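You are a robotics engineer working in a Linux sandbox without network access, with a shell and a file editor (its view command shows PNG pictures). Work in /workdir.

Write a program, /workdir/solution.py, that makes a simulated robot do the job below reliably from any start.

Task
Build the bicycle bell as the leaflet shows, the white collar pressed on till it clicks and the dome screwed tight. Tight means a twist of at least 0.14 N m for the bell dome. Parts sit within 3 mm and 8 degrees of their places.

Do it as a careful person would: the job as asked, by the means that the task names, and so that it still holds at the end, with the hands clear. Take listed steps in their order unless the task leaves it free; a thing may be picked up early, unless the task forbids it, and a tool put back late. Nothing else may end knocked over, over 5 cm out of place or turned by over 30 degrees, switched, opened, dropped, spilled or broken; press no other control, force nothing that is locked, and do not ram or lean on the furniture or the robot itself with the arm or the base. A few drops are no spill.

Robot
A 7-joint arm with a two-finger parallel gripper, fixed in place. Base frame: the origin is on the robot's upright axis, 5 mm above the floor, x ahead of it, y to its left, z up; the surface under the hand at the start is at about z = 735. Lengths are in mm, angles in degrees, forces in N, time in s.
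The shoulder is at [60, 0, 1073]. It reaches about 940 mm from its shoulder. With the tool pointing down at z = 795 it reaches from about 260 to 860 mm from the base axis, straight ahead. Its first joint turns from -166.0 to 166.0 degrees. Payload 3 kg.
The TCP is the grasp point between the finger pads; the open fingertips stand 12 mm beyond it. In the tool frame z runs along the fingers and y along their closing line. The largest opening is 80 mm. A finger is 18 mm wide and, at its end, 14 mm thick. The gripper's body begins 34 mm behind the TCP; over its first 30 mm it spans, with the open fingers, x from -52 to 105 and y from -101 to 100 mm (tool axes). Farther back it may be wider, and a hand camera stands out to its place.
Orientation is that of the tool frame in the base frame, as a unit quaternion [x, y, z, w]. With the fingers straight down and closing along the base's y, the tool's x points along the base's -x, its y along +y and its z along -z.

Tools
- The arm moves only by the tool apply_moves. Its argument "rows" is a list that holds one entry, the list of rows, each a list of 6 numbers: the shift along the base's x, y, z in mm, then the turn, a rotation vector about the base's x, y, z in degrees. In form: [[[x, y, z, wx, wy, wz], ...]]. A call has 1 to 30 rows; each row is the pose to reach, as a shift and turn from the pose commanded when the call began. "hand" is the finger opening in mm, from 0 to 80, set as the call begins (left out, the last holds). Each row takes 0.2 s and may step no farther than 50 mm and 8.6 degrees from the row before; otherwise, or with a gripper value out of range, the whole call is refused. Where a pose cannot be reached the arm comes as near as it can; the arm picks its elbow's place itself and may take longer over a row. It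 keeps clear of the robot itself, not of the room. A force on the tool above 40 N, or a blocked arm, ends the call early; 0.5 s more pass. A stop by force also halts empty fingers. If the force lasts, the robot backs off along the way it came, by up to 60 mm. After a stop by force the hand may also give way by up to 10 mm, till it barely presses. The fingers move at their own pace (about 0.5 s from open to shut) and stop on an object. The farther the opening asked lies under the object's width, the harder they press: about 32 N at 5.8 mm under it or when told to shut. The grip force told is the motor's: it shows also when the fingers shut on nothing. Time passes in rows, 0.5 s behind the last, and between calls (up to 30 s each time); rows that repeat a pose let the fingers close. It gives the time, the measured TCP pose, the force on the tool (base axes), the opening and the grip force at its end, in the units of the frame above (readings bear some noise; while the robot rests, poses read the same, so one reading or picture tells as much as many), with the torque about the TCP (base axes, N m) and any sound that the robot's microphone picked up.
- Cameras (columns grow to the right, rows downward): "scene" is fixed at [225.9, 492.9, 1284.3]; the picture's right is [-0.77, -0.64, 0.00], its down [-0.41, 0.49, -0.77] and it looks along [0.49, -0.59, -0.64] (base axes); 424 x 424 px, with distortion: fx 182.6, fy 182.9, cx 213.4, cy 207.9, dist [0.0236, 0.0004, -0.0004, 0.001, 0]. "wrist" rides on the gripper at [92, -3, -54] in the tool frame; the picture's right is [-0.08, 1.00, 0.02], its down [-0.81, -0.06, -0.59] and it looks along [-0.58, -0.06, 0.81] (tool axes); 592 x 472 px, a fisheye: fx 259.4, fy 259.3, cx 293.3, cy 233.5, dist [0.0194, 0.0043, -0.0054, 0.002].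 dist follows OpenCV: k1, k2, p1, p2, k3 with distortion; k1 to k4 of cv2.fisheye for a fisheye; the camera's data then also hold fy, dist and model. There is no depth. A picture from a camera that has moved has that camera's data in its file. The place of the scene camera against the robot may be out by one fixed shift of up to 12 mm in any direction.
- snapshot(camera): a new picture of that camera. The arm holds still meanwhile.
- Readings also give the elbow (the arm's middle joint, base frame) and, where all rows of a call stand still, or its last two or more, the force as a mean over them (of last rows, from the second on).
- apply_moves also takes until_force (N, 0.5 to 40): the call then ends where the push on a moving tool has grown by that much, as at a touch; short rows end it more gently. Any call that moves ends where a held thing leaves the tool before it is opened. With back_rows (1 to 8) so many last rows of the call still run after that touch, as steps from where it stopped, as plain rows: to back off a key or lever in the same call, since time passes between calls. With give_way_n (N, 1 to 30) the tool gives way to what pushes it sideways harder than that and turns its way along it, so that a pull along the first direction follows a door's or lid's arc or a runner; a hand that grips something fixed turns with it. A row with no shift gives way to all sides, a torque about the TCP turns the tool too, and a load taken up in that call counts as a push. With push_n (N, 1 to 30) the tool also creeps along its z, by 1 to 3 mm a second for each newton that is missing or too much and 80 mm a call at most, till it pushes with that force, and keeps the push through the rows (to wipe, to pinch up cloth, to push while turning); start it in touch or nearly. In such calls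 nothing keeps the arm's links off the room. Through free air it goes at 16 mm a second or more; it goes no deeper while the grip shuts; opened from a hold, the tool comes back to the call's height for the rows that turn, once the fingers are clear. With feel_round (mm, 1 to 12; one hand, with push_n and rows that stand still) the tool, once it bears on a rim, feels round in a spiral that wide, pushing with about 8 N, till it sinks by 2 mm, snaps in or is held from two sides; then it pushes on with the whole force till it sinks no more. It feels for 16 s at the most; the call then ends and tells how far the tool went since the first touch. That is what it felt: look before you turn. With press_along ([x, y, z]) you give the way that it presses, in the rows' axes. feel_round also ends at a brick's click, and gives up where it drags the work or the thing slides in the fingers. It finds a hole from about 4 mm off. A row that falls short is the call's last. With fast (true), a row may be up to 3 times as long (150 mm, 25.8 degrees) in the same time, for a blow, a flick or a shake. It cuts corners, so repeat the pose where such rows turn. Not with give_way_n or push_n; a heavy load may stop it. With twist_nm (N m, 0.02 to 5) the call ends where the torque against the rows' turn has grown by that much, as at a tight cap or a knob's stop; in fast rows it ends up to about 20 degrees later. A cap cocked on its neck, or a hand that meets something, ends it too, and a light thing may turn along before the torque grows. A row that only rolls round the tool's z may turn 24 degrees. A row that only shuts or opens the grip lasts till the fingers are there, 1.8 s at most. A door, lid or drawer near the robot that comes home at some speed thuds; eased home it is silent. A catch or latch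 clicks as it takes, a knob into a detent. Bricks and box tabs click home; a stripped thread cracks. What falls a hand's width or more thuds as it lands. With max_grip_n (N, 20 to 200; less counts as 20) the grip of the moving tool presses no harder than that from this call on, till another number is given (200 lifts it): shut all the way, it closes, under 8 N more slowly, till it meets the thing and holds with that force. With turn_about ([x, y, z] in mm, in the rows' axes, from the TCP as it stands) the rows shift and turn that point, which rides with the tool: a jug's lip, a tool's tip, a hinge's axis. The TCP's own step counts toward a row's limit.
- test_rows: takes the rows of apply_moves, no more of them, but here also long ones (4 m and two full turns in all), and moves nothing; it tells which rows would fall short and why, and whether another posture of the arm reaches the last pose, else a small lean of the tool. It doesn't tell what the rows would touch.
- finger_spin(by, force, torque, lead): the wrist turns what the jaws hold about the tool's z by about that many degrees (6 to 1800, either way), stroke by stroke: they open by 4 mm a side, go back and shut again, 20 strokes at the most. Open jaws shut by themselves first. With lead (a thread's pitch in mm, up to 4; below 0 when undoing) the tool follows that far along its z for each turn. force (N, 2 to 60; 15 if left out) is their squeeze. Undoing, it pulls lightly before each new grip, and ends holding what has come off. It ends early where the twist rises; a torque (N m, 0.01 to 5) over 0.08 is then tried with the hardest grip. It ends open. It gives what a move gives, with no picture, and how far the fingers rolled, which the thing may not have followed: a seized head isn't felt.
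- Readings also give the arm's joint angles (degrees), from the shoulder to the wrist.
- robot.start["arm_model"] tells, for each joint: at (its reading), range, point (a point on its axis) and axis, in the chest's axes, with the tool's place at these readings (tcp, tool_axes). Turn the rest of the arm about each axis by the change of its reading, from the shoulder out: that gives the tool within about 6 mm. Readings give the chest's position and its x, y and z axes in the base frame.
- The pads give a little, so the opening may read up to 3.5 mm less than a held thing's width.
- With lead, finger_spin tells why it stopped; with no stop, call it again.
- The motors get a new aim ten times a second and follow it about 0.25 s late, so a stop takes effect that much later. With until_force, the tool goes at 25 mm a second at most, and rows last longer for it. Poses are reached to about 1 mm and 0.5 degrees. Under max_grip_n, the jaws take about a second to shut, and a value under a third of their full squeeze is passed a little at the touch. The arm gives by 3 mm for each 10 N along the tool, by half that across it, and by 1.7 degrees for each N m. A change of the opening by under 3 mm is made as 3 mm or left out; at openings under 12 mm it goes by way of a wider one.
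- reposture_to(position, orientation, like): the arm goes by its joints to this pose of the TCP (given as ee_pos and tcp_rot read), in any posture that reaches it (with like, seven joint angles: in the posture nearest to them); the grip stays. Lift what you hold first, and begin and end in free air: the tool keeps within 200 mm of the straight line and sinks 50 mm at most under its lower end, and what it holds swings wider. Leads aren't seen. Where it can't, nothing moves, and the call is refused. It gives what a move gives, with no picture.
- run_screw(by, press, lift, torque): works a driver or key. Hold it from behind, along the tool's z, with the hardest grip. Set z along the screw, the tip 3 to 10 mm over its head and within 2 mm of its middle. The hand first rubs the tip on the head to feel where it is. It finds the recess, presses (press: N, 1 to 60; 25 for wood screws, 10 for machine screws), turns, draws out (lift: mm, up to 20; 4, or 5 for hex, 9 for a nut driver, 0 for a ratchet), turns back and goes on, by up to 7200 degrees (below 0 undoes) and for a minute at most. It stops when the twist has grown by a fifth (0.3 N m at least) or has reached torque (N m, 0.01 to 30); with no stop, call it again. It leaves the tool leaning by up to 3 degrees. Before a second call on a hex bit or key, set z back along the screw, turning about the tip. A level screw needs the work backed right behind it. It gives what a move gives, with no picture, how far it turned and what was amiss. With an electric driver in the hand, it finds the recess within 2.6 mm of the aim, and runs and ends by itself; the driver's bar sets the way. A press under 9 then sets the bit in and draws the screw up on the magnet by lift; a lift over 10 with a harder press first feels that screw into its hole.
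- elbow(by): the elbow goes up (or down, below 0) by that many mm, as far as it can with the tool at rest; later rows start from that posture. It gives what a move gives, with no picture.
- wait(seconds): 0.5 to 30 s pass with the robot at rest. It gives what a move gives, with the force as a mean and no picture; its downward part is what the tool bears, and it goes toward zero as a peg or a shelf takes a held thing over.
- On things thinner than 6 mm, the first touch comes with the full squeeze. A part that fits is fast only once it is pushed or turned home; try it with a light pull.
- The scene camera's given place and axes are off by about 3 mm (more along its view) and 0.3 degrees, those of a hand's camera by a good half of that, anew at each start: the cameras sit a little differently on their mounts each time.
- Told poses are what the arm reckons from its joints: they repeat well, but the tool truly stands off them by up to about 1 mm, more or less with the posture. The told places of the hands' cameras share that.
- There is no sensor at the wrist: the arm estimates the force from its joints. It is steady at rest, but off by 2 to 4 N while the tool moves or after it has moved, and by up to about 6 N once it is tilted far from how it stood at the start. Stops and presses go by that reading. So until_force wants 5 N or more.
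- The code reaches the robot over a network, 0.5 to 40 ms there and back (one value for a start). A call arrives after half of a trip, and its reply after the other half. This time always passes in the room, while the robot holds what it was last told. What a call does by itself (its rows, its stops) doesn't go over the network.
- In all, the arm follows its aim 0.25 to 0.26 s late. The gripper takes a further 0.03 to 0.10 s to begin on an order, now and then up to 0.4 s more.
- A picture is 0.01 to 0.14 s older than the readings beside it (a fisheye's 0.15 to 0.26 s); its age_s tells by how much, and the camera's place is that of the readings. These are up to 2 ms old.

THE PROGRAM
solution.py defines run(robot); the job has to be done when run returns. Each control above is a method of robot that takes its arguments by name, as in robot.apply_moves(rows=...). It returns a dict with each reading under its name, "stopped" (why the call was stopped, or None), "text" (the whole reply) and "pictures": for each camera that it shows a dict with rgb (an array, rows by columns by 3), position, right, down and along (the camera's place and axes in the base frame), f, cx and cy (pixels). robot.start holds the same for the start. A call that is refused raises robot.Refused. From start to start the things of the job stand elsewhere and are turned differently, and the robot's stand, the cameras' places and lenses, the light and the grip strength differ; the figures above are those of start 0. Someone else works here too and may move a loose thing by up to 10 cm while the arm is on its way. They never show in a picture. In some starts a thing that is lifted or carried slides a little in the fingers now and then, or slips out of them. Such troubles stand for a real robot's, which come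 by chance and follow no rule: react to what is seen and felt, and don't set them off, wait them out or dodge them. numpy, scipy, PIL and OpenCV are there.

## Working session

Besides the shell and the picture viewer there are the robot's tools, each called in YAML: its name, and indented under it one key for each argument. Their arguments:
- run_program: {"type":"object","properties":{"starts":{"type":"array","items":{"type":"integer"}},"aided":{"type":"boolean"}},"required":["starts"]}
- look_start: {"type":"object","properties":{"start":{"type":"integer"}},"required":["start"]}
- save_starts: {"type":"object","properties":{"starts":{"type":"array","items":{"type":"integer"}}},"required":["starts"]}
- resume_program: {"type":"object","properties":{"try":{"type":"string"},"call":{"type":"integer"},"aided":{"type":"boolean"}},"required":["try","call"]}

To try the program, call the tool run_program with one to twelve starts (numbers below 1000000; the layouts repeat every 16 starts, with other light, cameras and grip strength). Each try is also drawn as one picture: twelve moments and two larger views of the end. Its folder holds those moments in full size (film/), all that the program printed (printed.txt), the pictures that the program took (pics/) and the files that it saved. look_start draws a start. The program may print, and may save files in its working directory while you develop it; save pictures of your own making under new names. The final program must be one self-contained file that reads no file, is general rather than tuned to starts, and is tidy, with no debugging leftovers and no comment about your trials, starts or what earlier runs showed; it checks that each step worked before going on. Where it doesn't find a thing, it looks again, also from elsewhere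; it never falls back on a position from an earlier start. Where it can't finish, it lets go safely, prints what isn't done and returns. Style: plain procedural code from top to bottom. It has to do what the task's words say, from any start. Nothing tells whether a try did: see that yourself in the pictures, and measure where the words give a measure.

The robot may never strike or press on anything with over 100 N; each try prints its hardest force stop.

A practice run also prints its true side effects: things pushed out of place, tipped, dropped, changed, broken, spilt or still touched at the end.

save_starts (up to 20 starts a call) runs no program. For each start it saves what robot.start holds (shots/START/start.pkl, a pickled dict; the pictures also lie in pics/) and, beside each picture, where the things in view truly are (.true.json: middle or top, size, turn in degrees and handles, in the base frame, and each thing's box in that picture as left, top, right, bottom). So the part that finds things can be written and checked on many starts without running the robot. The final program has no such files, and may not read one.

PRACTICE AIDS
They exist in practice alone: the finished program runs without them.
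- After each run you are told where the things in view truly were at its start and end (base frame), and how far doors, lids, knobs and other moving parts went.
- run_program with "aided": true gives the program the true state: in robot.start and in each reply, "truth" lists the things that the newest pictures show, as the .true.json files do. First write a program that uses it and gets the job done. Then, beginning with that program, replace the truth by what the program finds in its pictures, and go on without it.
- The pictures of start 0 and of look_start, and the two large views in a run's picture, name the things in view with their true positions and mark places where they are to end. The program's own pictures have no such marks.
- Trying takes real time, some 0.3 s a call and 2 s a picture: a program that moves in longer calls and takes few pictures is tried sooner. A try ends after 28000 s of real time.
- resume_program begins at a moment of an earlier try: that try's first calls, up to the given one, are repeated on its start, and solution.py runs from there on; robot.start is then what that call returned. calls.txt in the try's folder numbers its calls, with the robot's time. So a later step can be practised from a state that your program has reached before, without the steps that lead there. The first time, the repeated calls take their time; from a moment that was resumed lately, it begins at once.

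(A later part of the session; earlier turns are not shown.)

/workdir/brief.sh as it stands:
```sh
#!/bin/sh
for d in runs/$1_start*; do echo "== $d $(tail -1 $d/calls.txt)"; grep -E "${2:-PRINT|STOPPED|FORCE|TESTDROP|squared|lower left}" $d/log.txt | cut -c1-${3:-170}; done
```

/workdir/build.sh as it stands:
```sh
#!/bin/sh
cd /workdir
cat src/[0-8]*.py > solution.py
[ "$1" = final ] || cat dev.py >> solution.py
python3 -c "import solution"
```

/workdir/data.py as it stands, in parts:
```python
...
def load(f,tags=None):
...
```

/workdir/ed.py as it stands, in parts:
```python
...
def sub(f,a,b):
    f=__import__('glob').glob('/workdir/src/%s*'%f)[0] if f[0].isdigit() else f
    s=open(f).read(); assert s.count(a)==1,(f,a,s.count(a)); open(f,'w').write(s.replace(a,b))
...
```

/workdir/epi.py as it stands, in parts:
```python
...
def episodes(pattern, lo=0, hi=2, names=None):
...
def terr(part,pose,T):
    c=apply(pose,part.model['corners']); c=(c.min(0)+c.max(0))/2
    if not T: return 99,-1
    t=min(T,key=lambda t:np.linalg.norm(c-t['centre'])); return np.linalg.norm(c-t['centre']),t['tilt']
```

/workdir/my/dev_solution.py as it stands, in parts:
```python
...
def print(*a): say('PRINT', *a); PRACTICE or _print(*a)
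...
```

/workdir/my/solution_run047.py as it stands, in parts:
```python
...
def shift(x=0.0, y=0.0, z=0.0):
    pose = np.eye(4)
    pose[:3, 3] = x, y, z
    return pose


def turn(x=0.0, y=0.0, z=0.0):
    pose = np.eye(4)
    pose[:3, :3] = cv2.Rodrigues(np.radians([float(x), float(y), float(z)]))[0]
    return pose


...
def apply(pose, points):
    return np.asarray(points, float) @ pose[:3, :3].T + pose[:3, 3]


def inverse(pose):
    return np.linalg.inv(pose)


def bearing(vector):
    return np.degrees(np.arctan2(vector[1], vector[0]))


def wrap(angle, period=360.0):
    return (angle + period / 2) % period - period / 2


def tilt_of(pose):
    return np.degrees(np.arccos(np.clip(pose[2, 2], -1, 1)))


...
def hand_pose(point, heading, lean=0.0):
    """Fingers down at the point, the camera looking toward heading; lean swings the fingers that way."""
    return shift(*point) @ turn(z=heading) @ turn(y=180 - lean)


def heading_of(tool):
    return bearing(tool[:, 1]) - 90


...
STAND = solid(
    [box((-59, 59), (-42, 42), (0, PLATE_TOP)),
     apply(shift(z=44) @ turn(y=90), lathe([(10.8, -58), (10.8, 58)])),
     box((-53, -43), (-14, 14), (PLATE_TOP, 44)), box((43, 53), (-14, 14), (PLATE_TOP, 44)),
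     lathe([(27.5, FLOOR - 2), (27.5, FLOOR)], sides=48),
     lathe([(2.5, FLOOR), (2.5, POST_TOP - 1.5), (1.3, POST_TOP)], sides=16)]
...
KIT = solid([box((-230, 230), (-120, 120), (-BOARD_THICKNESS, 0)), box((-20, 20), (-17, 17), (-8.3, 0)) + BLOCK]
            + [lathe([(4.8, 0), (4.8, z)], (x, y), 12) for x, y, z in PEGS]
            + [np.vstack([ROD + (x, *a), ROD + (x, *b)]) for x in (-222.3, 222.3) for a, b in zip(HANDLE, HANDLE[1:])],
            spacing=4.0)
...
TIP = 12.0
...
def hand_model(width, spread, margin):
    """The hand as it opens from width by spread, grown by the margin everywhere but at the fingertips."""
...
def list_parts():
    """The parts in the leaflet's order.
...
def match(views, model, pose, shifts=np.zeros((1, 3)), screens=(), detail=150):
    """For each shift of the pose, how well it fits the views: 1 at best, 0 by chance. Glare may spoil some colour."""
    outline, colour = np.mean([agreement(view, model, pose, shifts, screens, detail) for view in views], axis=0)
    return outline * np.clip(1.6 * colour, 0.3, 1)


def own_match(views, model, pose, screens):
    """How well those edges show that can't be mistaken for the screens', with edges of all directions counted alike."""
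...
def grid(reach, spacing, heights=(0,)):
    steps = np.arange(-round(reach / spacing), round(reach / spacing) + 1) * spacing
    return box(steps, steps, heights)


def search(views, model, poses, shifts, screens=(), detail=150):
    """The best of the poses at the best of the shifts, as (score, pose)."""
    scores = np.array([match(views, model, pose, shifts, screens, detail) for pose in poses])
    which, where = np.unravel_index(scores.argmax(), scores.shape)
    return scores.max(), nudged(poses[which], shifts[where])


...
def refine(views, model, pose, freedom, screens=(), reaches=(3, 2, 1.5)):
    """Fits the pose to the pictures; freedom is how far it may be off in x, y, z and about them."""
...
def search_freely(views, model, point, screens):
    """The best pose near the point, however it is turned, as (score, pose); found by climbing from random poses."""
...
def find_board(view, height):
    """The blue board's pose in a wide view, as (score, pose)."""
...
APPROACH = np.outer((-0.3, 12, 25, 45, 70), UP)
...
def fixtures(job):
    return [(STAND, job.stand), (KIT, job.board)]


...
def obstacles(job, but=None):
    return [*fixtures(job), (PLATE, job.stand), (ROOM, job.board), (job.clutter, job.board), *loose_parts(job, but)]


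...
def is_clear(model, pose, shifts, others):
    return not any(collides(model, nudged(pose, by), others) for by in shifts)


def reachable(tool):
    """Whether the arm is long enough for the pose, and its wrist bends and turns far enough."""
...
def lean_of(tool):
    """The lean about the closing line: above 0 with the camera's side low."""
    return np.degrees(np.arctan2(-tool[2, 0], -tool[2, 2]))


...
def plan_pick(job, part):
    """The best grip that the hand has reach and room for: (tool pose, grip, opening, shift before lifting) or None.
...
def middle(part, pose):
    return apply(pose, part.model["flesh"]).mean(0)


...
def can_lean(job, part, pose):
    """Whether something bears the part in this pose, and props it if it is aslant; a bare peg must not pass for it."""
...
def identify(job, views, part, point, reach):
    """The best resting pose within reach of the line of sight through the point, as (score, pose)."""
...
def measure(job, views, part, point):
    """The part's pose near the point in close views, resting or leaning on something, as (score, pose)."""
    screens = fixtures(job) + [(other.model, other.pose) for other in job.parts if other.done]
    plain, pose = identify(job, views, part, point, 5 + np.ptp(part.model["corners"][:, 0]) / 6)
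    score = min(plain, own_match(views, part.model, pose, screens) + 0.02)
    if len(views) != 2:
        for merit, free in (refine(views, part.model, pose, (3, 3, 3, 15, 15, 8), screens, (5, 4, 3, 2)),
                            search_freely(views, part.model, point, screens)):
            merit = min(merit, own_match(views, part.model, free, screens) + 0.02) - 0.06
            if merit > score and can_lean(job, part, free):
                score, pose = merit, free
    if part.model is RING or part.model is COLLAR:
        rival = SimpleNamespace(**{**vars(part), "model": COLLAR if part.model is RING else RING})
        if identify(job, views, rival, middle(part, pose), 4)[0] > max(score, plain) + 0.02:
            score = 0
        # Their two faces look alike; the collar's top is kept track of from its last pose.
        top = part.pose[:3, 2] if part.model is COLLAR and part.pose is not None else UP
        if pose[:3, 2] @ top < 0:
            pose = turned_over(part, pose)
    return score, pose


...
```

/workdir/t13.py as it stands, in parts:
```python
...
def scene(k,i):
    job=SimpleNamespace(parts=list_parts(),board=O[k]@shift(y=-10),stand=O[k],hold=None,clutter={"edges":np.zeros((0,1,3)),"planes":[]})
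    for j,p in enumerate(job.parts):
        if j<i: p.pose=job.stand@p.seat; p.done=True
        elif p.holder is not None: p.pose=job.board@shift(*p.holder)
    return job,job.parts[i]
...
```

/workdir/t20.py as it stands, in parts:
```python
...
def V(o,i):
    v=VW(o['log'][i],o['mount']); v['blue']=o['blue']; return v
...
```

run_program:
  starts: [5119,200,202,204]
  aided: true

```text
start 5119: the program ran to its end; ended at 95 s after 54 calls; force stops 0; side effects: ringer dome is still touched; picture: runs/048_start5119/film.png
truly, at the start (base frame, mm): thumb lever middle [619.0, 403.0, 770.0], turned -34.0 degrees; gear wheel middle [722.0, 376.0, 768.0], turned -98.0 degrees; striker arm middle [716.0, 439.0, 773.0], turned -94.0 degrees; bell dome middle [750.0, 103.0, 767.0], turned 146.0 degrees; bell stand middle [693.0, 268.0, 799.0], turned -84.0 degrees; bell kit board middle [683.0, 267.0, 767.0], turned -84.0 degrees
truly, at the end (base frame, mm): thumb lever middle [619.0, 403.0, 770.0], turned -34.0 degrees; striker arm middle [716.0, 439.0, 773.0], turned -94.0 degrees; striker ring middle [640.0, 154.0, 768.0], turned -88.0 degrees; striker ring middle [646.0, 99.0, 768.0], turned -100.0 degrees; retaining collar middle [744.0, 173.0, 769.0], turned 6.0 degrees; bell dome middle [751.0, 103.0, 777.0], turned 146.0 degrees; bell stand middle [693.0, 268.0, 799.0], turned -84.0 degrees; bell kit board middle [683.0, 267.0, 767.0], turned -84.0 degrees; bell leaflet middle [916.0, 297.0, 876.0], turned -84.0 degrees; folded blue t-shirt middle [661.0, -206.0, 796.0], turned -84.0 degrees; folded blue t-shirt middle [663.0, -205.0, 774.0], turned -83.0 degrees; folded blue t-shirt middle [667.0, -212.0, 754.0],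 turned -85.0 degrees
Traceback (most recent call last):
  File "solution.py", line 1571, in run
    try: _run(Spy(robot))
         ~~~~^^^^^^^^^^^^
  File "solution.py", line 1479, in run
    survey(job)
    ~~~~~~^^^^^
  File "solution.py", line 1588, in survey
    tool = next(t for t in tools if reachable(t) and is_clear(hand_model(58, SPREAD, 1), t, APPROACH, obstacles(job, dome)))
StopIteration

start 200: the program ran to its end; ended at 1028 s after 706 calls; force stops 0; side effects: none; picture: runs/048_start200/film.png
truly, at the start (base frame, mm): thumb lever middle [425.0, 560.0, 766.0], turned 39.0 degrees; gear wheel middle [537.0, 580.0, 764.0], turned -49.0 degrees; striker arm middle [493.0, 626.0, 769.0], turned 54.0 degrees; bell dome middle [695.0, 348.0, 763.0], turned -15.0 degrees; bell stand middle [581.0, 477.0, 796.0], turned -46.0 degrees; bell kit board middle [574.0, 470.0, 764.0], turned -46.0 degrees
truly, at the end (base frame, mm): thumb lever middle [561.0, 482.0, 820.0], turned -48.0 degrees; bell dome middle [582.0, 477.0, 830.0], turned 17.0 degrees; bell stand middle [582.0, 477.0, 796.0], turned -46.0 degrees; bell kit board middle [574.0, 470.0, 764.0], turned -46.0 degrees; bell leaflet middle [780.0, 603.0, 873.0], turned -47.0 degrees
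dome: tight at 0.45 N m
The bell is built.

start 202: the program ran to its end; ended at 1045 s after 728 calls; force stops 0; side effects: none; picture: runs/048_start202/film.png
truly, at the start (base frame, mm): thumb lever middle [732.0, 195.0, 773.0], turned 85.0 degrees; gear wheel middle [813.0, 140.0, 771.0], turned 66.0 degrees; striker arm middle [827.0, 201.0, 776.0], turned 27.0 degrees; striker ring middle [652.0, -99.0, 771.0], turned -83.0 degrees; bell dome middle [767.0, -113.0, 770.0], turned 138.0 degrees; bell stand middle [751.0, 46.0, 802.0], turned -103.0 degrees; bell kit board middle [741.0, 48.0, 771.0], turned -103.0 degrees
truly, at the end (base frame, mm): thumb lever middle [744.0, 66.0, 827.0], turned -102.0 degrees; bell dome middle [752.0, 46.0, 837.0], turned -74.0 degrees; bell stand middle [752.0, 46.0, 802.0], turned -103.0 degrees; bell kit board middle [742.0, 48.0, 771.0], turned -103.0 degrees; bell leaflet middle [970.0, -3.0, 880.0], turned -103.0 degrees
dome: tight at 0.38 N m
The bell is built.

start 204: the program ran to its end; ended at 1051 s after 743 calls; force stops 0; side effects: none; picture: runs/048_start204/film.png
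truly, at the start (base frame, mm): thumb lever middle [493.0, 501.0, 761.0], turned -19.0 degrees; gear wheel middle [599.0, 516.0, 759.0], turned -54.0 degrees; striker arm middle [564.0, 568.0, 764.0], turned -19.0 degrees; bell dome middle [807.0, 253.0, 758.0], turned -120.0 degrees; bell stand middle [623.0, 406.0, 790.0], turned -57.0 degrees; bell kit board middle [614.0, 401.0, 759.0], turned -57.0 degrees
truly, at the end (base frame, mm): thumb lever middle [603.0, 415.0, 815.0], turned -54.0 degrees; bell dome middle [622.0, 407.0, 825.0], turned -50.0 degrees; bell stand middle [622.0, 407.0, 790.0], turned -57.0 degrees; bell kit board middle [615.0, 401.0, 759.0], turned -57.0 degrees; bell leaflet middle [811.0, 529.0, 868.0], turned -57.0 degrees
dome: tight at 0.48 N m
The bell is built.
```

```bash
cd /workdir && ./brief.sh 048 "STAGED|FOLLOWED|PRINT|STOPPED|FORCE|plan_pick" 190; cat > t77.py <<'EOF'
from t13 import *
job,p=scene(0,6)
for xy in [(101,-12),(103,-12),(105,-12),(101,-10),(104,-9)]:
    print(xy,[(h,sp) for h in range(0,360,15) for sp in (9,4) if reachable(t:=job.board@hand_pose((*xy,TIP+2.6),h)) and is_clear(hand_model(58,sp,1),t,APPROACH,obstacles(job,p))])
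    p.pose=job.board@shift(*xy,0); r=plan_pick(job,p); print('  pick', r and (round(wrap(heading_of(inverse(job.board)@r[0]))), round(lean_of(r[0])), r[2]))
EOF
OMP_NUM_THREADS=1 python3 t77.py
```

```text
== runs/048_start200 706 1027.8 s apply_moves
  62.8  plan_pick [170.4, 3.5, 13.2] head 146 lean 0 ((0, 5, 1, 58, 3.8), 67) 
 110.2 STAGED [134.6, -18.0, 1.4, 79.8, 0.2] belief [170.4, 3.5, 0.0, 46.1, 0.0]
 125.2  plan_pick [-171.8, -41.0, 22.3] head 148 lean 0 ((-4, 4.2, 1, 9, 2.2), 18) 
 194.7  plan_pick [-106.7, 50.4, 23.3] head 106 lean 0 ((0, 4.6, 1, 19.5, 2.4), 28.5) 
 254.2  plan_pick [-169.7, 50.3, 25.6] head -169 lean 0 ((0, 9, 0, 43, 4.5), 52) 
 342.9 FOLLOWED [135.1, -17.4, 0.0, 46.1, 0.0] inspect left ring [([134.9, -17.9, 11.4], 65, 0)]
 342.9  plan_pick [161.9, -54.7, 20.1] head 156 lean 0 ((0, 2, 1, 13, 4), 22) 
 423.8  plan_pick [106.0, -54.7, 22.9] head -164 lean 0 ((0, 2, 1, 13, 4), 22) 
 489.9  plan_pick [98.4, 50.4, 22.7] head 176 lean 0 ((0, 3.5, 1, 12, 2.9), 21) 
 628.4  plan_pick [135.0, -17.6, 13.2] head 106 lean 0 ((0, 5, 1, 58, 3.8), 67) 
1024.7 PRINT dome: tight at 0.45 N m
1024.7 PRINT The bell is built.
== runs/048_start202 728 1044.7 s apply_moves
  64.2  plan_pick [150.0, 61.4, 13.2] head 73 lean 0 ((0, 5, 1, 58, 3.8), 67) 
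 105.0 STAGED [142.7, 52.4, 1.5, -150.0, 0.4] belief [150.0, 61.4, 0.0, 102.8, 0.0]
 119.8  plan_pick [-144.8, -44.4, 22.3] head 69 lean 0 ((-4, 4.2, 1, 9, 2.2), 18) 
 192.8  plan_pick [-106.5, 50.0, 23.3] head 103 lean 0 ((0, 4.6, 1, 19.5, 2.4), 28.5) 
 255.8  plan_pick [-169.3, 50.1, 25.6] head 38 lean 0 ((0, 9, 0, 43, 4.5), 52) 
 337.3  plan_pick [162.5, -54.1, 20.1] head 163 lean 0 ((0, 2, 1, 13, 4), 22) 
 417.5  plan_pick [106.5, -54.3, 20.1] head 173 lean 0 ((0, 2, 1, 13, 4), 22) 
 484.1 FOLLOWED [143.2, 52.8, 0.0, 102.8, 0.0] inspect collar [([142.8, 52.6, 12.1], -12, 0)]
 484.1  plan_pick [98.9, 50.6, 22.7] head 173 lean 0 ((0, 3.5, 1, 12, 2.9), 21) 
 625.3  plan_pick [143.0, 52.9, 13.2] head 63 lean 0 ((0, 5, 1, 58, 3.8), 67) 
1041.7 PRINT dome: tight at 0.38 N m
1041.7 PRINT The bell is built.
== runs/048_start204 743 1051.1 s apply_moves
  73.3  plan_pick [225.5, 80.3, 12.1] head 123 lean 7 ((0, 5, 1, 58, 3.8), 67) 
 114.5 STAGED [166.4, -13.0, 10.4, 83.5, 17.8] belief [225.6, 79.2, -1.1, 72.4, 11.0]
 129.4  plan_pick [-153.1, -41.1, 22.3] head 98 lean 0 ((-4, 4.2, 1, 9, 2.2), 18) 
 198.1  plan_pick [-108.2, 51.1, 23.3] head 106 lean 0 ((0, 4.6, 1, 19.5, 2.4), 28.5) 
 267.4  plan_pick [-171.0, 51.4, 25.6] head 127 lean 0 ((0, 9, 0, 43, 4.5), 52) 
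 346.4 FOLLOWED [166.3, -12.8, 0.0, 56.5, 0.0] inspect left ring [([167.0, -13.1, 10.6], -51, 0)]
 346.4  plan_pick [159.4, -54.8, 22.9] head 106 lean 0 ((0, 2, 1, 13, 4), 22) 
 422.1  plan_pick [103.4, -54.6, 20.1] head 166 lean 0 ((0, 2, 1, 13, 4), 22) 
 494.5  plan_pick [97.1, 50.6, 22.7] head 176 lean 0 ((0, 3.5, 1, 12, 2.9), 21) 
 637.8  plan_pick [166.5, -12.5, 13.2] head 46 lean 0 ((0, 5, 1, 58, 3.8), 67) 
1048.1 PRINT dome: tight at 0.48 N m
1048.1 PRINT The bell is built.
== runs/048_start5119 54 95.3 s apply_moves
  64.2  plan_pick [170.1, 49.7, 13.2] head 104 lean 0 ((0, 5, 1, 58, 3.8), 67) Traceback (most recent call last):
  File "/workdir/t77.py", line 1, in <module>
    from t13 import *
  File "/workdir/t13.py", line 3, in <module>
    rng=np.random.default_rng(int(sys.argv[1])); O=[pickle.load(open(f,'rb'))['stand'] for f in FILES] if not glob.glob('my/stands.pkl') else pickle.load(open('my/stands.pkl','rb'))
                                  ~~~~~~~~^^^
IndexError: list index out of range
```

```bash
cd /workdir && head -14 runs/048_start204/log.txt | cut -c1-200; grep -h "inspect dome" runs/*_start{12,28,44,60,76,92}/log.txt | cut -c1-160 | head -30; OMP_NUM_THREADS=1 python3 t77.py 0
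```

```text
  37.5  sightings lever [[-153, -38, 8], [-153, -38, 8]]
  37.5  sightings dome [[207, 67, 0]]
  73.3 inspect dome 0.53 [225.6, 79.2, -1.1, 72.4, 11.0] #10 [([226.1, 79.7, 10.6], -64, 0)]
  73.3  plan_pick [225.5, 80.3, 12.1] head 123 lean 7 ((0, 5, 1, 58, 3.8), 67) 
  86.7  pregrasp 0.57 [0.  1.5 0. ]
  97.7  grip 57.1 [2.3, -0.0, 12.9, -128.4, 162.2]
 114.5 STAGED [166.4, -13.0, 10.4, 83.5, 17.8] belief [225.6, 79.2, -1.1, 72.4, 11.0]
 129.4 inspect lever 0.56 [-153.7, -37.1, 8.3, 98.1, 0.0] #13 [([-154.1, -45.0, 13.6], 37, 0)]
 129.4  plan_pick [-153.1, -41.1, 22.3] head 98 lean 0 ((-4, 4.2, 1, 9, 2.2), 18) 
 140.4  pregrasp 0.63 [0. 0. 0.]
 149.0  grip 8.4 [-4.2, -0.0, 14.4, 179.9, 179.8]
 155.4  stand 0.52 [-3.3, 10.7, 0.0, -0.5, 0.0]
 155.4  hold 0.48 0.57 [-4.0, -0.0, 14.4, 179.9, 177.9] ('[-18.5, 1.3, 76.7] head 61 lean 0', 3.2)
 175.5  stand 0.59 [-3.6, 10.4, 0.0, -0.5, 0.0]
1002.7 inspect dome 0.64 [228.4, 78.6, -0.7, -40.1, 3.6] #97 [([229.8, 79.7, 11.2], -63, 0)]
 969.4 inspect dome 0.50 [227.9, 78.0, 0.0, 101.6, 0.0] #92 [([228.5, 79.1, 11.1], -63, 0)]
1042.0 inspect dome 0.59 [222.0, 81.9, 0.0, 101.6, 0.0] #99 [([222.8, 82.0, 11.1], -62, 0)]
 600.1 inspect dome 0.67 [228.3, 79.8, 0.0, 101.6, 0.0] #55 [([228.7, 79.6, 11.0], -63, 0)]
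 589.2 inspect dome 0.64 [229.2, 80.3, -0.1, -22.8, 1.8] #55 [([230.5, 80.5, 12.0], -63, 0)]
 573.3 inspect dome 0.58 [228.5, 79.9, -1.0, 57.4, 4.4] #53 [([229.3, 81.0, 10.8], -63, 0)]
 582.2 inspect dome 0.63 [228.8, 79.7, -0.1, 13.1, 2.3] #53 [([227.6, 79.9, 11.1], -63, 0)]
(101, -12) []
  pick (140, 7, 67)
(103, -12) []
  pick (140, 7, 67)
(105, -12) [(30, 9), (30, 4), (210, 9), (210, 4)]
  pick (130, 0, 67)
(101, -10) []
  pick (140, 7, 67)
(104, -9) [(30, 9), (30, 4), (210, 9), (210, 4)]
  pick (30, 0, 67)
```

```bash
cd /workdir && cat epi.py; cat t20.py; cat > t78.py <<'EOF'
import glob,re,ast,collections
import numpy as np
C=collections.defaultdict(list)
for f in sorted(glob.glob('runs/0[34]*/log.txt')):
    for l in open(f):
        m=re.match(r'\s*[\d.]+ inspect ([a-z ]+) ([\d.-]+) (\[.*?\]) #(\d+) (\[.*\])',l)
        if not m: continue
        name,sc,p,n,t=m.group(1),float(m.group(2)),ast.literal_eval(m.group(3)),int(m.group(4)),ast.literal_eval(m.group(5))
        t=min(t,key=lambda t:np.hypot(t[0][0]-p[0],t[0][1]-p[1]))
        if np.hypot(t[0][0]-p[0],t[0][1]-p[1])>20: continue
        C[name].append((f.split('/')[1],n,sc,p,t))
for k,v in C.items():
    flat=[x for x in v if x[4][2]<=1]
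    print(k,len(v),'truly flat',len(flat),'false tilt',[(x[0],x[1],x[2],x[3][4]) for x in flat if 3<x[3][4]<177 and x[2]>.28])
print([(x[0],x[1],x[2],x[3][4],x[4][2]) for x in C['dome'] if x[4][2]>1])
print(sorted(x[2] for x in C['dome'] if x[4][2]<=1)[:20])
EOF
python3 t78.py
```

```text
from t20 import *
import re
def episodes(pattern, lo=0, hi=2, names=None):
    for d in sorted(glob.glob('runs/'+pattern)):
        try: o=L(d[5:]); lines=open(d+'/log.txt').read().split('\n')
        except Exception: continue
        last=0
        for s in lines:
            m=re.search(r'inspect (.*?) (-?\d\.\d\d) \[(.*?)\] #(\d+)',s)
            if not m: continue
            name,sc,end=m[1],float(m[2]),int(m[4]); xyz=eval(m[3])[:3]
            idx=[i for i in range(max(last,end-3),end) if o['log'][i]['tag']=='inspect '+name]; last=end
            if not idx or not lo<sc<hi or 'poses' not in o['log'][idx[0]] or (names and name not in names): continue
            l=o['log'][idx[-1]]
            job=SimpleNamespace(parts=list_parts(),mount=o['mount'],board=o['board'],stand=l['stand'],clutter=o['clutter'],blue=o['blue'],hold=None)
            for p,q,dn in zip(job.parts,l['poses'],l['done']): p.pose=q; p.done=dn
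            part=[p for p in job.parts if p.name==name][0]
            key='ring' if 'ring' in name else name
            T=[t for i in idx for t in o['log'][i]['truth'] or [] if key in t['name']]
            yield '%s#%d'%(d[5:],end),job,part,[V(o,i) for i in idx],apply(o['board'],xyz),sc,T
def terr(part,pose,T):
    c=apply(pose,part.model['corners']); c=(c.min(0)+c.max(0))/2
    if not T: return 99,-1
    t=min(T,key=lambda t:np.linalg.norm(c-t['centre'])); return np.linalg.norm(c-t['centre']),t['tilt']
from data import *
import sys
def L(run):
    o=pickle.load(open(f'runs/{run}/log.pkl','rb')); return o
def V(o,i):
    v=VW(o['log'][i],o['mount']); v['blue']=o['blue']; return v
if __name__=='__main__':
  ims=[]
  for run in ['022_start6','022_start2','022_start3','022_start7']:
    o=L(run)
    for i,l in enumerate(o['log']):
        if l['tag']=='place lever':
            v=V(o,i); p=v['tool']@l['hold']
            ims.append(show(v,[(LEVER,p)]+[(PAD,q) for q in v['pads']],half=60,size=400,text=run+' #%d'%(i+1),screens=[(PAD,q) for q in v['pads']],gamma=.55))
  save(tile(ims,3))
lever 108 truly flat 94 false tilt []
gear 116 truly flat 88 false tilt []
striker arm 84 truly flat 79 false tilt []
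left ring 77 truly flat 76 false tilt [('033_start37', 28, 0.62, 6.1)]
right ring 103 truly flat 90 false tilt []
collar 128 truly flat 89 false tilt []
dome 121 truly flat 87 false tilt [('033_start38', 53, 0.65, 3.7), ('035_start60', 53, 0.58, 4.4), ('035_start64', 53, 0.58, 3.1), ('037_start80', 176, 0.63, 4.4), ('038_start87', 53, 0.66, 3.6), ('048_start204', 10, 0.53, 11.0)]
[('030_start24', 60, 0.57, 35.2, 37), ('031_start17', 160, 0.76, 67.7, 132), ('031_start17', 175, 0.5, 0.0, 139), ('031_start17', 181, 0.83, 56.1, 139), ('031_start17', 187, 0.81, 180.0, 180), ('031_start17', 193, 0.74, 156.5, 157), ('031_start17', 199, 0.74, 149.3, 149), ('031_start17', 205, 0.75, 146.7, 148), ('031_start17', 211, 0.48, 0.0, 148), ('031_start17', 219, 0.71, 176.7, 176), ('031_start17', 225, 0.72, 149.6, 150), ('031_start17', 231, 0.55, 180.0, 160), ('031_start17', 237, 0.67, 175.3, 180), ('031_start17', 242, 0.56, 0.0, 180), ('031_start17', 248, 0.76, 180.0, 180), ('031_start20', 140, 0.47, 180.0, 160), ('031_start20', 146, 0.79, 160.7, 160), ('031_start20', 152, 0.79, 161.6, 160), ('031_start20', 158, 0.64, 173.2, 160), ('031_start20', 164, 0.78, 160.8, 160), ('031_start20', 170, 0.75, 161.0, 160), ('031_start20', 176, 0.54, 172.1, 151), ('031_start20', 182, 0.52, 172.9, 151), ('032_start17', 20, 0.45, 0.0, 180), ('032_start17', 26, 0.76, 180.0, 180), ('032_start17', 32, 0.79, 180.0, 180), ('032_start17', 38, 0.65, 108.2, 109), ('032_start22', 16, 0.14, 180.0, 180), ('032_start22', 20, 0.83, 180.0, 180), ('032_start22', 26, 0.85, 180.0, 180), ('032_start22', 32, 0.72, 105.0, 106), ('032_start26', 16, 0.76, 180.0, 180), ('032_start26', 22, 0.69, 180.0, 180), ('032_start26', 28, 0.62, 106.2, 107)]
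[0.21, 0.31, 0.31, 0.53, 0.56, 0.58, 0.58, 0.6, 0.6, 0.6, 0.61, 0.61, 0.62, 0.62, 0.63, 0.63, 0.63, 0.63, 0.64, 0.64]
```

```bash
cd /workdir && cat > t79.py <<'EOF'
from epi import *
for pat in ['048_start204','033_start38','035_start60','035_start64','037_start80','038_start87','030_start24','033_start37']:
    for name,job,part,views,pt,sc,T in episodes(pat,0.45,2,['dome'] if '37' not in pat[-2:] else ['left ring']):
        screens=fixtures(job)+[(o.model,o.pose) for o in job.parts if o.done]
        point=np.array(min(T,key=lambda t:np.linalg.norm(pt-t['centre']))['centre'])
        for off in ([0,0,0],job.board[:3,:3]@[-19,-12,0]) if '048' in pat else ([0,0,0],):
            p=point+off
            plain,pose=identify(job,views,part,p,5+np.ptp(part.model['corners'][:,0])/6)
            own=own_match(views,part.model,pose,screens)
            out=[]
            for merit,free in (refine(views,part.model,pose,(3,3,3,15,15,8),screens,(5,4,3,2)),search_freely(views,part.model,p,screens)):
                out.append('free %.2f own %.2f tilt %.1f err %.1f lean %s'%(merit,own_match(views,part.model,free,screens),tilt_of(free),terr(part,free,T)[0],can_lean(job,part,free)))
            print(name,len(views),'off %.0f'%np.linalg.norm(off),'logged',sc,'flat %.2f own %.2f err %.1f'%(plain,own,terr(part,pose,T)[0]),out,flush=True)
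EOF
OMP_NUM_THREADS=1 python3 t79.py
```

```text
048_start204#10 3 off 0 logged 0.53 flat 0.55 own 0.56 err 0.6 ['free 0.65 own 0.64 tilt 2.6 err 1.0 lean True', 'free 0.64 own 0.63 tilt 4.9 err 1.8 lean True']
048_start204#10 3 off 22 logged 0.53 flat 0.28 own 0.30 err 4.7 ['free 0.34 own 0.33 tilt 6.0 err 4.4 lean True', 'free 0.60 own 0.60 tilt 8.5 err 2.8 lean True']
048_start204#57 3 off 0 logged 0.68 flat 0.68 own 0.67 err 0.6 ['free 0.73 own 0.72 tilt 2.5 err 1.2 lean False', 'free 0.74 own 0.73 tilt 3.7 err 1.3 lean False']
048_start204#57 3 off 22 logged 0.68 flat 0.29 own 0.29 err 4.6 ['free 0.52 own 0.53 tilt 8.9 err 3.5 lean False', 'free 0.74 own 0.74 tilt 2.8 err 1.6 lean False']
033_start38#53 3 off 0 logged 0.65 flat 0.61 own 0.62 err 0.5 ['free 0.70 own 0.69 tilt 2.0 err 1.0 lean False', 'free 0.71 own 0.70 tilt 4.6 err 1.4 lean False']
035_start60#53 3 off 0 logged 0.58 flat 0.58 own 0.60 err 0.6 ['free 0.65 own 0.63 tilt 2.7 err 0.8 lean True', 'free 0.65 own 0.64 tilt 4.2 err 1.8 lean True']
035_start64#53 3 off 0 logged 0.58 flat 0.56 own 0.57 err 0.6 ['free 0.65 own 0.63 tilt 1.9 err 1.2 lean False', 'free 0.65 own 0.63 tilt 1.4 err 2.3 lean True']
037_start80#176 3 off 0 logged 0.63 flat 0.58 own 0.59 err 1.1 ['free 0.68 own 0.67 tilt 2.5 err 1.4 lean True', 'free 0.71 own 0.69 tilt 2.4 err 2.0 lean True']
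038_start87#53 3 off 0 logged 0.66 flat 0.64 own 0.69 err 0.4 ['free 0.72 own 0.71 tilt 3.7 err 2.1 lean True', 'free 0.72 own 0.71 tilt 2.9 err 1.6 lean True']
030_start24#53 3 off 0 logged 0.71 flat 0.71 own 0.69 err 0.7 ['free 0.72 own 0.71 tilt 1.5 err 1.6 lean False', 'free 0.74 own 0.74 tilt 1.4 err 1.8 lean False']
030_start24#60 3 off 0 logged 0.57 flat 0.36 own 0.36 err 16.3 ['free 0.36 own 0.37 tilt 1.8 err 15.7 lean False', 'free 0.60 own 0.61 tilt 36.7 err 6.5 lean True']
030_start24#66 3 off 0 logged 0.73 flat 0.73 own 0.73 err 1.0 ['free 0.75 own 0.75 tilt 2.7 err 1.2 lean False', 'free 0.75 own 0.75 tilt 3.4 err 1.3 lean False']
033_start37#28 3 off 0 logged 0.62 flat 0.14 own 0.13 err 6.5 ['free 0.14 own 0.14 tilt 4.4 err 6.0 lean False', 'free 0.67 own 0.68 tilt 173.4 err 1.8 lean False']
```

```bash
cd /workdir && cp -r src my/src_e22 && cat ed.py && cat > e23.py <<'EOF'
from ed import *
sub('55', """                score, pose = merit, free
""", """                score, pose = merit, free
        if 1 < tilt_of(pose) < 15:
            merit, flat = identify(job, views, part, middle(part, pose), 5)
            if merit > score - 0.06 and tilt_of(flat) < 1:
                pose = flat
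""")
EOF
python3 e23.py && ./build.sh && cat > t80.py <<'EOF'
from epi import *
import ast
for f in sorted(glob.glob('runs/0[234]*/log.txt')):
    want=set()
    for l in open(f):
        m=re.match(r'\s*[\d.]+ inspect ([a-z ]+) ([\d.-]+) (\[.*?\]) #(\d+) (\[.*\])',l)
        if m and float(m[2])>.28:
            t=ast.literal_eval(m[3])[4]
            if 1<t<20 or ('ring' in m[1] and 160<t<179): want.add(m[4])
    if not want: continue
    for name,job,part,views,pt,sc,T in episodes(f.split('/')[1],0.28):
        if name.split('#')[1] not in want or not T: continue
        point=np.array(min(T,key=lambda t:np.linalg.norm(pt-t['centre']))['centre'])
        if name=='048_start204#10': point=point+job.board[:3,:3]@[-19,-12,0]
        s,pose=measure(job,views,part,point)
        print(name,part.name,'logged',sc,'now %.2f tilt %.1f'%(s,tilt_of(pose)),'err %.1f true tilt %s'%terr(part,pose,T),flush=True)
EOF
OMP_NUM_THREADS=1 timeout 560 python3 t80.py
```

```text
import re
def sub(f,a,b):
    f=__import__('glob').glob('/workdir/src/%s*'%f)[0] if f[0].isdigit() else f
    s=open(f).read(); assert s.count(a)==1,(f,a,s.count(a)); open(f,'w').write(s.replace(a,b))
def func(name,new):
    for f in __import__('glob').glob('/workdir/src/*.py'):
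        s=open(f).read(); m=re.search(r'^def %s\(.*?(?=^\n\n|\Z)'%name,s,re.S|re.M)
        if m:
            open(f,'w').write(s[:m.start()]+(new.strip('\n')+'\n'+s[m.end():] if new else s[m.end()+2:])); return
    assert 0,name
026_start12#90 collar logged 0.87 now 0.92 tilt 0.0 err 0.3 true tilt 0
026_start12#97 dome logged 0.64 now 0.64 tilt 0.0 err 1.2 true tilt 0
026_start9#16 lever logged 0.54 now 0.53 tilt 17.6 err 4.7 true tilt 18
027_start10#342 dome logged 0.7 now 0.79 tilt 180.0 err 0.9 true tilt 180
027_start10#355 dome logged 0.71 now 0.78 tilt 180.0 err 0.7 true tilt 180
027_start10#368 dome logged 0.61 now 0.77 tilt 180.0 err 1.0 true tilt 180
027_start10#381 dome logged 0.57 now 0.78 tilt 180.0 err 1.0 true tilt 180
028_start0#38 lever logged 0.46 now 0.57 tilt 0.0 err 2.3 true tilt 0
028_start10#115 collar logged 0.86 now 0.92 tilt 0.0 err 0.7 true tilt 0
031_start20#75 collar logged 0.84 now 0.88 tilt 0.0 err 1.3 true tilt 180
033_start36#56 right ring logged 0.34 now 0.16 tilt 90.0 err 1.7 true tilt 90
033_start37#28 left ring logged 0.62 now 0.14 tilt 0.0 err 6.5 true tilt 0
033_start37#37 right ring logged 0.61 now 0.13 tilt 0.0 err 5.5 true tilt 0
033_start38#53 dome logged 0.65 now 0.61 tilt 0.0 err 0.5 true tilt 0
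033_start44#55 dome logged 0.64 now 0.64 tilt 0.0 err 1.6 true tilt 0
034_start47#20 lever logged 0.49 now 0.53 tilt 15.2 err 4.6 true tilt 16
035_start60#53 dome logged 0.58 now 0.59 tilt 0.0 err 0.6 true tilt 0
035_start64#53 dome logged 0.58 now 0.59 tilt 0.0 err 0.6 true tilt 0
037_start80#176 dome logged 0.63 now 0.65 tilt 2.4 err 2.0 true tilt 0
038_start87#53 dome logged 0.66 now 0.66 tilt 0.0 err 0.4 true tilt 0
038_start92#53 dome logged 0.63 now 0.64 tilt 0.9 err 1.5 true tilt 0
040_start105#16 lever logged 0.56 now 0.56 tilt 15.1 err 1.4 true tilt 16
048_start204#10 dome logged 0.53 now 0.54 tilt 0.0 err 0.6 true tilt 0
```

```bash
cd /workdir && grep -nE "ring" runs/033_start37/log.txt | cut -c1-220 | head -20; cat > t81.py <<'EOF'
from epi import *
import importlib.util
sp=importlib.util.spec_from_file_location('old','my/solution_run047.py'); old=importlib.util.module_from_spec(sp); sp.loader.exec_module(old)
for run,keys in (('033_start37',('28','37')),('033_start36',('56',))):
  for name,job,part,views,pt,sc,T in episodes(run,0.28):
    if name.split('#')[1] not in keys: continue
    point=np.array(min(T,key=lambda t:np.linalg.norm(pt-t['centre']))['centre'])
    s,pose=measure(job,views,part,point)
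    ps=old.list_parts()
    for a,b in zip(ps,job.parts): a.pose,a.done=b.pose,b.done
    oj=SimpleNamespace(**{**vars(job),'parts':ps})
    so,_=old.measure(oj,views,[p for p in ps if p.name==part.name][0],point)
    print(name,'new %.2f old %.2f'%(s,so),'true pos on board',apply(inverse(job.board),point).round(1))
EOF
OMP_NUM_THREADS=1 python3 t81.py
```

```text
30: 307.7 inspect left ring 0.62 [167.4, -48.8, 9.5, -175.8, 6.1] #28 [([169.1, -49.2, 11.5], -4, 0)]
38: 368.9 seat left ring 0.65 [-0.51 -0.5 ] #32 [([111.8, -50.0, 11.5], -177, 0), ([-12.1, 12.7, 73.5], -67, 2)]
42: 407.6 inspect right ring 0.61 [111.0, -50.1, 10.1, -154.4, 2.8] #37 [([111.8, -50.0, 11.5], -177, 0)]
50: 469.0 seat right ring 0.70 [-0.48 -1.5 ] #41 [([19.7, 12.8, 73.5], -92, 0), ([-12.1, 12.7, 73.5], -67, 0)]
107:1769.2 PRINT Stopped: the collar lies where the hand can't get at it. Not done: fit collar, press collar, straighten right ring, straighten lever, fit dome, tighten dome
033_start37#28 new 0.14 old 0.14 true pos on board [169.1 -49.2  11.5]
033_start37#37 new 0.13 old 0.13 true pos on board [111.8 -50.   11.5]
033_start36#56 new 0.16 old 0.16 true pos on board [ 95.5 -51.6   6.3]
```

```bash
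cd /workdir && cat > t82.py <<'EOF'
import glob,re,ast
import numpy as np
P={'gear':(-105,50),'striker arm':(-168,50),'left ring':(163.3,-55),'right ring':(107.5,-55),'collar':(100,50)}
R=[]
for f in sorted(glob.glob('runs/0[234]*/log.txt')):
    d={}
    for l in open(f):
        m=re.match(r'\s*[\d.]+ inspect ([a-z ]+) ([\d.-]+) (\[.*?\]) #(\d+) (\[\(.*\])',l)
        if m and m[1] in P and m[1] not in d:
            try: T=ast.literal_eval(m[5])
            except Exception: continue
            e=min((np.array(t[0][:2])-P[m[1]] for t in T),key=np.linalg.norm)
            if np.linalg.norm(e)<20: d[m[1]]=(e.round(1).tolist(),float(m[2]))
    if d: R.append((max(np.abs(v[0]).max() for v in d.values()),f.split('/')[1],list(d.values())))
R.sort(reverse=True); print(len(R),np.percentile([r[0] for r in R],[50,75,90,95]))
for r in R[:16]: print(r[1],r[2])
EOF
python3 t82.py; head -12 runs/033_start37/log.txt | cut -c1-170; grep -n " stand " runs/033_start37/log.txt | head -8
```

```text
102 [1.2   1.6   2.3   2.785]
033_start37 [([4.2, 1.5], 0.88), ([3.6, -0.1], 0.61), ([5.8, 5.8], 0.62), ([4.3, 5.0], 0.61), ([3.5, 4.5], 0.21)]
028_start0 [([-1.8, -0.3], 0.98), ([-5.3, -0.2], 0.52), ([-5.2, -1.0], 0.67)]
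048_start204 [([-3.0, 1.6], 0.91), ([-2.7, 1.2], 0.62), ([-3.7, 0.0], 0.74), ([-4.2, 0.1], 0.66), ([-2.8, -0.1], 0.91)]
034_start53 [([-2.4, 1.0], 0.81), ([-3.0, 0.6], 0.67), ([-3.5, 0.9], 0.66), ([-4.2, 0.5], 0.67), ([-3.0, 0.1], 0.91)]
035_start63 [([-0.5, 0.0], 0.85), ([-0.8, -0.1], 0.64), ([-0.2, 3.3], 0.73), ([0.3, 2.5], 0.7), ([-1.3, 2.8], 0.87)]
035_start37 [([2.8, 0.9], 0.88), ([2.1, 0.7], 0.62), ([2.1, -0.7], 0.58), ([0.6, -0.2], 0.6), ([2.1, -0.6], 0.94)]
034_start37 [([2.5, 0.7], 0.89), ([1.8, 0.6], 0.64), ([1.6, -1.4], 0.48), ([0.1, -0.7], 0.63), ([1.8, -1.1], 0.93)]
033_start35 [([1.8, -0.2], 0.9), ([2.4, 0.3], 0.63), ([1.9, 0.0], 0.65), ([1.4, 0.8], 0.68), ([2.3, 0.3], 0.94)]
027_start0 [([-1.6, -1.4], 0.97), ([-2.0, -1.7], 0.8), ([-1.9, -1.6], 0.73), ([-2.4, -1.3], 0.71), ([-2.0, -1.5], 0.92)]
048_start200 [([-1.2, 0.3], 0.85), ([-1.8, 0.5], 0.7), ([-1.6, 0.1], 0.69), ([-2.3, 0.4], 0.7), ([-1.1, 0.0], 0.91)]
040_start105 [([-2.3, -0.3], 0.9), ([-2.3, -1.1], 0.64), ([-1.2, 1.5], 0.75), ([-2.1, 1.2], 0.69), ([-2.0, 0.6], 0.92)]
035_start57 [([-0.5, -2.3], 0.8), ([-0.6, -2.3], 0.61), ([-0.5, -1.4], 0.74), ([-0.8, -1.7], 0.64), ([-0.3, -2.3], 0.93)]
029_start23 [([1.5, 0.5], 0.81), ([2.2, 0.8], 0.64), ([0.9, 0.5], 0.78), ([1.4, 0.5], 0.66), ([1.3, 0.2], 0.95)]
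033_start36 [([1.2, -1.8], 0.81), ([1.1, -1.4], 0.64), ([0.4, -1.8], 0.67), ([0.2, -2.1], 0.6)]
048_start202 [([-1.9, 0.2], 0.89), ([-1.5, 0.4], 0.65), ([-1.5, 1.2], 0.7), ([-2.0, 0.7], 0.76), ([-1.9, 0.7], 0.91)]
034_start45 [([-0.5, -1.4], 0.87), ([-0.6, -1.3], 0.7), ([-1.6, -1.3], 0.69), ([-0.8, -2.0], 0.69), ([-0.5, -1.2], 0.95)]
  44.5  sightings lever [[-149, -52, 8], [-150, -53, 8], [-387, -32, -5]]
  44.5  sightings dome [[156, 26, 0]]
  63.1 inspect lever 0.51 [-148.5, -52.4, 8.3, 15.4, 0.0] #9 [([-155.5, -52.5, 13.5], -44, 0)]
  63.1  plan_pick [-152.3, -53.5, 22.3] head 15 lean 0 ((-4, 4.2, 1, 9, 2.2), 18) 
  75.8  pregrasp 0.57 [-1.5  0.5  0. ]
  87.0  grip 8.4 [-4.1, -0.0, 14.0, -179.8, 179.8]
  93.8  stand 0.47 [2.5, 12.7, 0.0, 1.0, 0.0]
  93.8  hold 0.45 0.59 [-4.2, -0.0, 16.4, -179.8, 179.8] ('[-11.6, 2.8, 76.4] head 62 lean -0', 3.0)
 115.2  stand 0.59 [2.9, 12.7, 0.0, 1.8, 0.0]
 121.8  stand 0.55 [3.2, 12.3, 0.0, 0.9, 0.0]
 121.8 seat lever 0.46 [-0.34  2.67] #13 [([-13.2, 1.3, 67.5], 3, 0)]
 141.2 inspect gear 0.88 [-102.7, 50.6, 9.1, 46.5, 0.0] #15 [([-100.8, 51.5, 11.5], 15, 0)]
7:  93.8  stand 0.47 [2.5, 12.7, 0.0, 1.0, 0.0]
9: 115.2  stand 0.59 [2.9, 12.7, 0.0, 1.8, 0.0]
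10: 121.8  stand 0.55 [3.2, 12.3, 0.0, 0.9, 0.0]
16: 167.6  stand 0.51 [3.0, 12.9, 0.0, 0.6, 0.0]
18: 192.6  stand 0.59 [3.3, 12.5, 0.0, 1.4, 0.0]
19: 199.2  stand 0.55 [3.2, 12.7, 0.0, 1.2, 0.0]
25: 243.2  stand 0.51 [3.1, 12.4, 0.0, 1.2, 0.0]
27: 276.3  stand 0.59 [3.1, 12.8, 0.0, 1.8, 0.0]
```

```bash
cd /workdir && cat > t83.py <<'EOF'
from t20 import *
import os,time
def cases():
    for d in sorted(glob.glob('runs/0[34]*/log.pkl')+glob.glob('runs/028*/log.pkl')):
        o=pickle.load(open(d,'rb'))
        if len(o['log'])<9 or 'stand' not in o['log'][7]: continue
        T=[t for l in o['log'][:7] for t in l['truth'] or [] if 'kit board' in t['name']]
        if not T: continue
        yield d.split('/')[1],dict(log=o['log'][:8],mount=o['mount'],blue=o['blue'],board=o['board']),T[0]
if not os.path.exists('my/boards.pkl'): pickle.dump(list(cases()),open('my/boards.pkl','wb'))
C=pickle.load(open('my/boards.pkl','rb'))
def err(B,t):
    G=shift(*t['centre'][:2],B[2,3])@turn(z=t['yaw'])
    return (inverse(B)@G)[:2,3].round(1).tolist(), round(wrap(t['yaw']-bearing(B[:,0])),1)
if __name__=='__main__':
    print(len(C),C[0][2])
    E=[]
    for name,o,t in C:
        e=err(o['board'],t); st=o['log'][7]['stand']; e2=err(st@shift(y=-10),t); E.append([*e[0],e[1],*e2[0],e2[1]])
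        if np.abs(e[0]).max()>2 or abs(e[1])>.8:
            V1=[V(o,i) for i in range(1,7)]; sc=[(STAND,st)]
            print(name,e,'from stand',e2,'scores logged',[round(match([v],KIT,o['board'],screens=sc)[0],2) for v in V1],'stand',[round(match([v],KIT,st@shift(y=-10),screens=sc)[0],2) for v in V1])
    E=np.array(E); print(E.mean(0).round(2),E.std(0).round(2),np.abs(E).max(0))
EOF
OMP_NUM_THREADS=1 timeout 560 python3 t83.py | sed 's/np.float64//g' | cut -c1-330
```

```text
Traceback (most recent call last):
  File "/workdir/t83.py", line 16, in <module>
    print(len(C),C[0][2])
                 ~~~~^^^
IndexError: tuple index out of range
```

```bash
cd /workdir && ls -la my/boards.pkl; grep -l "boards.pkl" *.py; sed -i 's#my/boards.pkl#my/boards2.pkl#g' t83.py && OMP_NUM_THREADS=1 timeout 560 python3 t83.py | sed 's/np.float64//g' | cut -c1-330
```

```text
-rw-r--r-- 1 agent agent 306223726 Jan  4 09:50 my/boards.pkl
t39.py
t83.py
77 {'name': 'bell kit board', 'centre': [728.0, 82.0, 759.0], 'size': [460.0, 240.0, 47.0], 'yaw': -102.0, 'tilt': 0, 'foot_top_z': [735.0, 783.0]}
033_start37 ([5.1, 3.2], (1.5)) from stand ([1.7, 0.5], (0.3)) scores logged [(0.57), (0.45), (0.45), (0.49), (0.4), (0.57)] stand [(0.67), (0.69), (0.61), (0.63), (0.59), (0.63)]
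034_start37 ([2.2, -0.1], (0.1)) from stand ([1.8, 0.6], (0.2)) scores logged [(0.71), (0.67), (0.6), (0.56), (0.51), (0.65)] stand [(0.7), (0.63), (0.63), (0.63), (0.52), (0.64)]
034_start53 ([-2.4, 0.7], (0.3)) from stand ([-0.7, 0.0], (0.3)) scores logged [(0.76), (0.7), (0.61), (0.62), (0.51), (0.62)] stand [(0.7), (0.67), (0.61), (0.53), (0.5), (0.62)]
035_start37 ([2.6, 0.3], (0.2)) from stand ([1.9, 0.5], (0.4)) scores logged [(0.72), (0.72), (0.63), (0.61), (0.55), (0.64)] stand [(0.69), (0.65), (0.61), (0.63), (0.56), (0.63)]
048_start204 ([-3.9, 0.6], (-0.5)) from stand ([-0.4, -0.3], (-0.1)) scores logged [(0.61), (0.47), (0.45), (0.57), (0.55), (0.59)] stand [(0.74), (0.65), (0.56), (0.56), (0.6), (0.63)]
[-0.14  0.12  0.01 -0.05 -0.1   0.09] [1.18 0.72 0.36 0.65 0.4  0.3 ] [5.1 3.2 1.5 1.9 1.1 0.8]
```

```bash
cd /workdir && cat > t84.py <<'EOF'
from t83 import *
E=[];t0=time.time()
for name,o,t in C[int(sys.argv[1])::2]:
    st=o['log'][7]['stand']; view,*views=[V(o,i) for i in range(1,6)]; sc=[(STAND,st)]
    raw=dict(view,pose=view['told'])
    B=find_board(raw,o['board'][2,3])[1]; B[2,3]=st[2,3]
    poses=[B@turn(z=yaw/2) for yaw in range(-6,7)]
    row=[err(B,t)]
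    for vs,det in (([view],150),([view],1000),([view,*views],1000)):
        b=search(vs,KIT,poses,grid(10,1),sc if det>150 else (),det)[1]
        row.append(err(refine([view,*views],KIT,b,(2,2,0,0,0,1),sc)[1],t))
    E.append([[*e[0],e[1]] for e in row])
    if np.abs(np.array(E[-1])[1:]).max()>2.2: print(name,np.array(E[-1]).tolist(),flush=True)
E=np.array(E); print('std',E.std(0).round(2).tolist(),'max',np.abs(E).max(0).tolist(),'%.1f s each'%((time.time()-t0)/len(E)))
EOF
(OMP_NUM_THREADS=1 timeout 560 python3 t84.py 0 > my/o0.txt 2>&1 &  OMP_NUM_THREADS=1 timeout 560 python3 t84.py 1 > my/o1.txt 2>&1; wait); cat my/o0.txt my/o1.txt
```

```text
034_start53 [[-3.5, 0.4, 0.4], [-2.4, 0.7, 0.3], [-2.4, 0.7, 0.3], [-2.6, 0.7, 0.4]]
035_start37 [[3.3, 4.4, 0.1], [2.3, 0.0, 0.1], [2.3, 0.0, 0.1], [2.0, 0.7, 0.1]]
std [[1.93, 1.52, 0.37], [0.88, 0.76, 0.3], [0.87, 0.77, 0.29], [0.84, 0.72, 0.3]] max [[4.5, 4.4, 0.9], [2.4, 1.5, 0.6], [2.4, 1.5, 0.6], [2.6, 1.3, 0.6]] 2.4 s each
std [[2.06, 1.74, 0.28], [0.97, 0.48, 0.31], [0.99, 0.47, 0.31], [0.91, 0.48, 0.31]] max [[6.2, 4.6, 0.6], [2.2, 1.0, 0.6], [2.2, 1.0, 0.6], [2.1, 0.9, 0.6]] 2.4 s each
```

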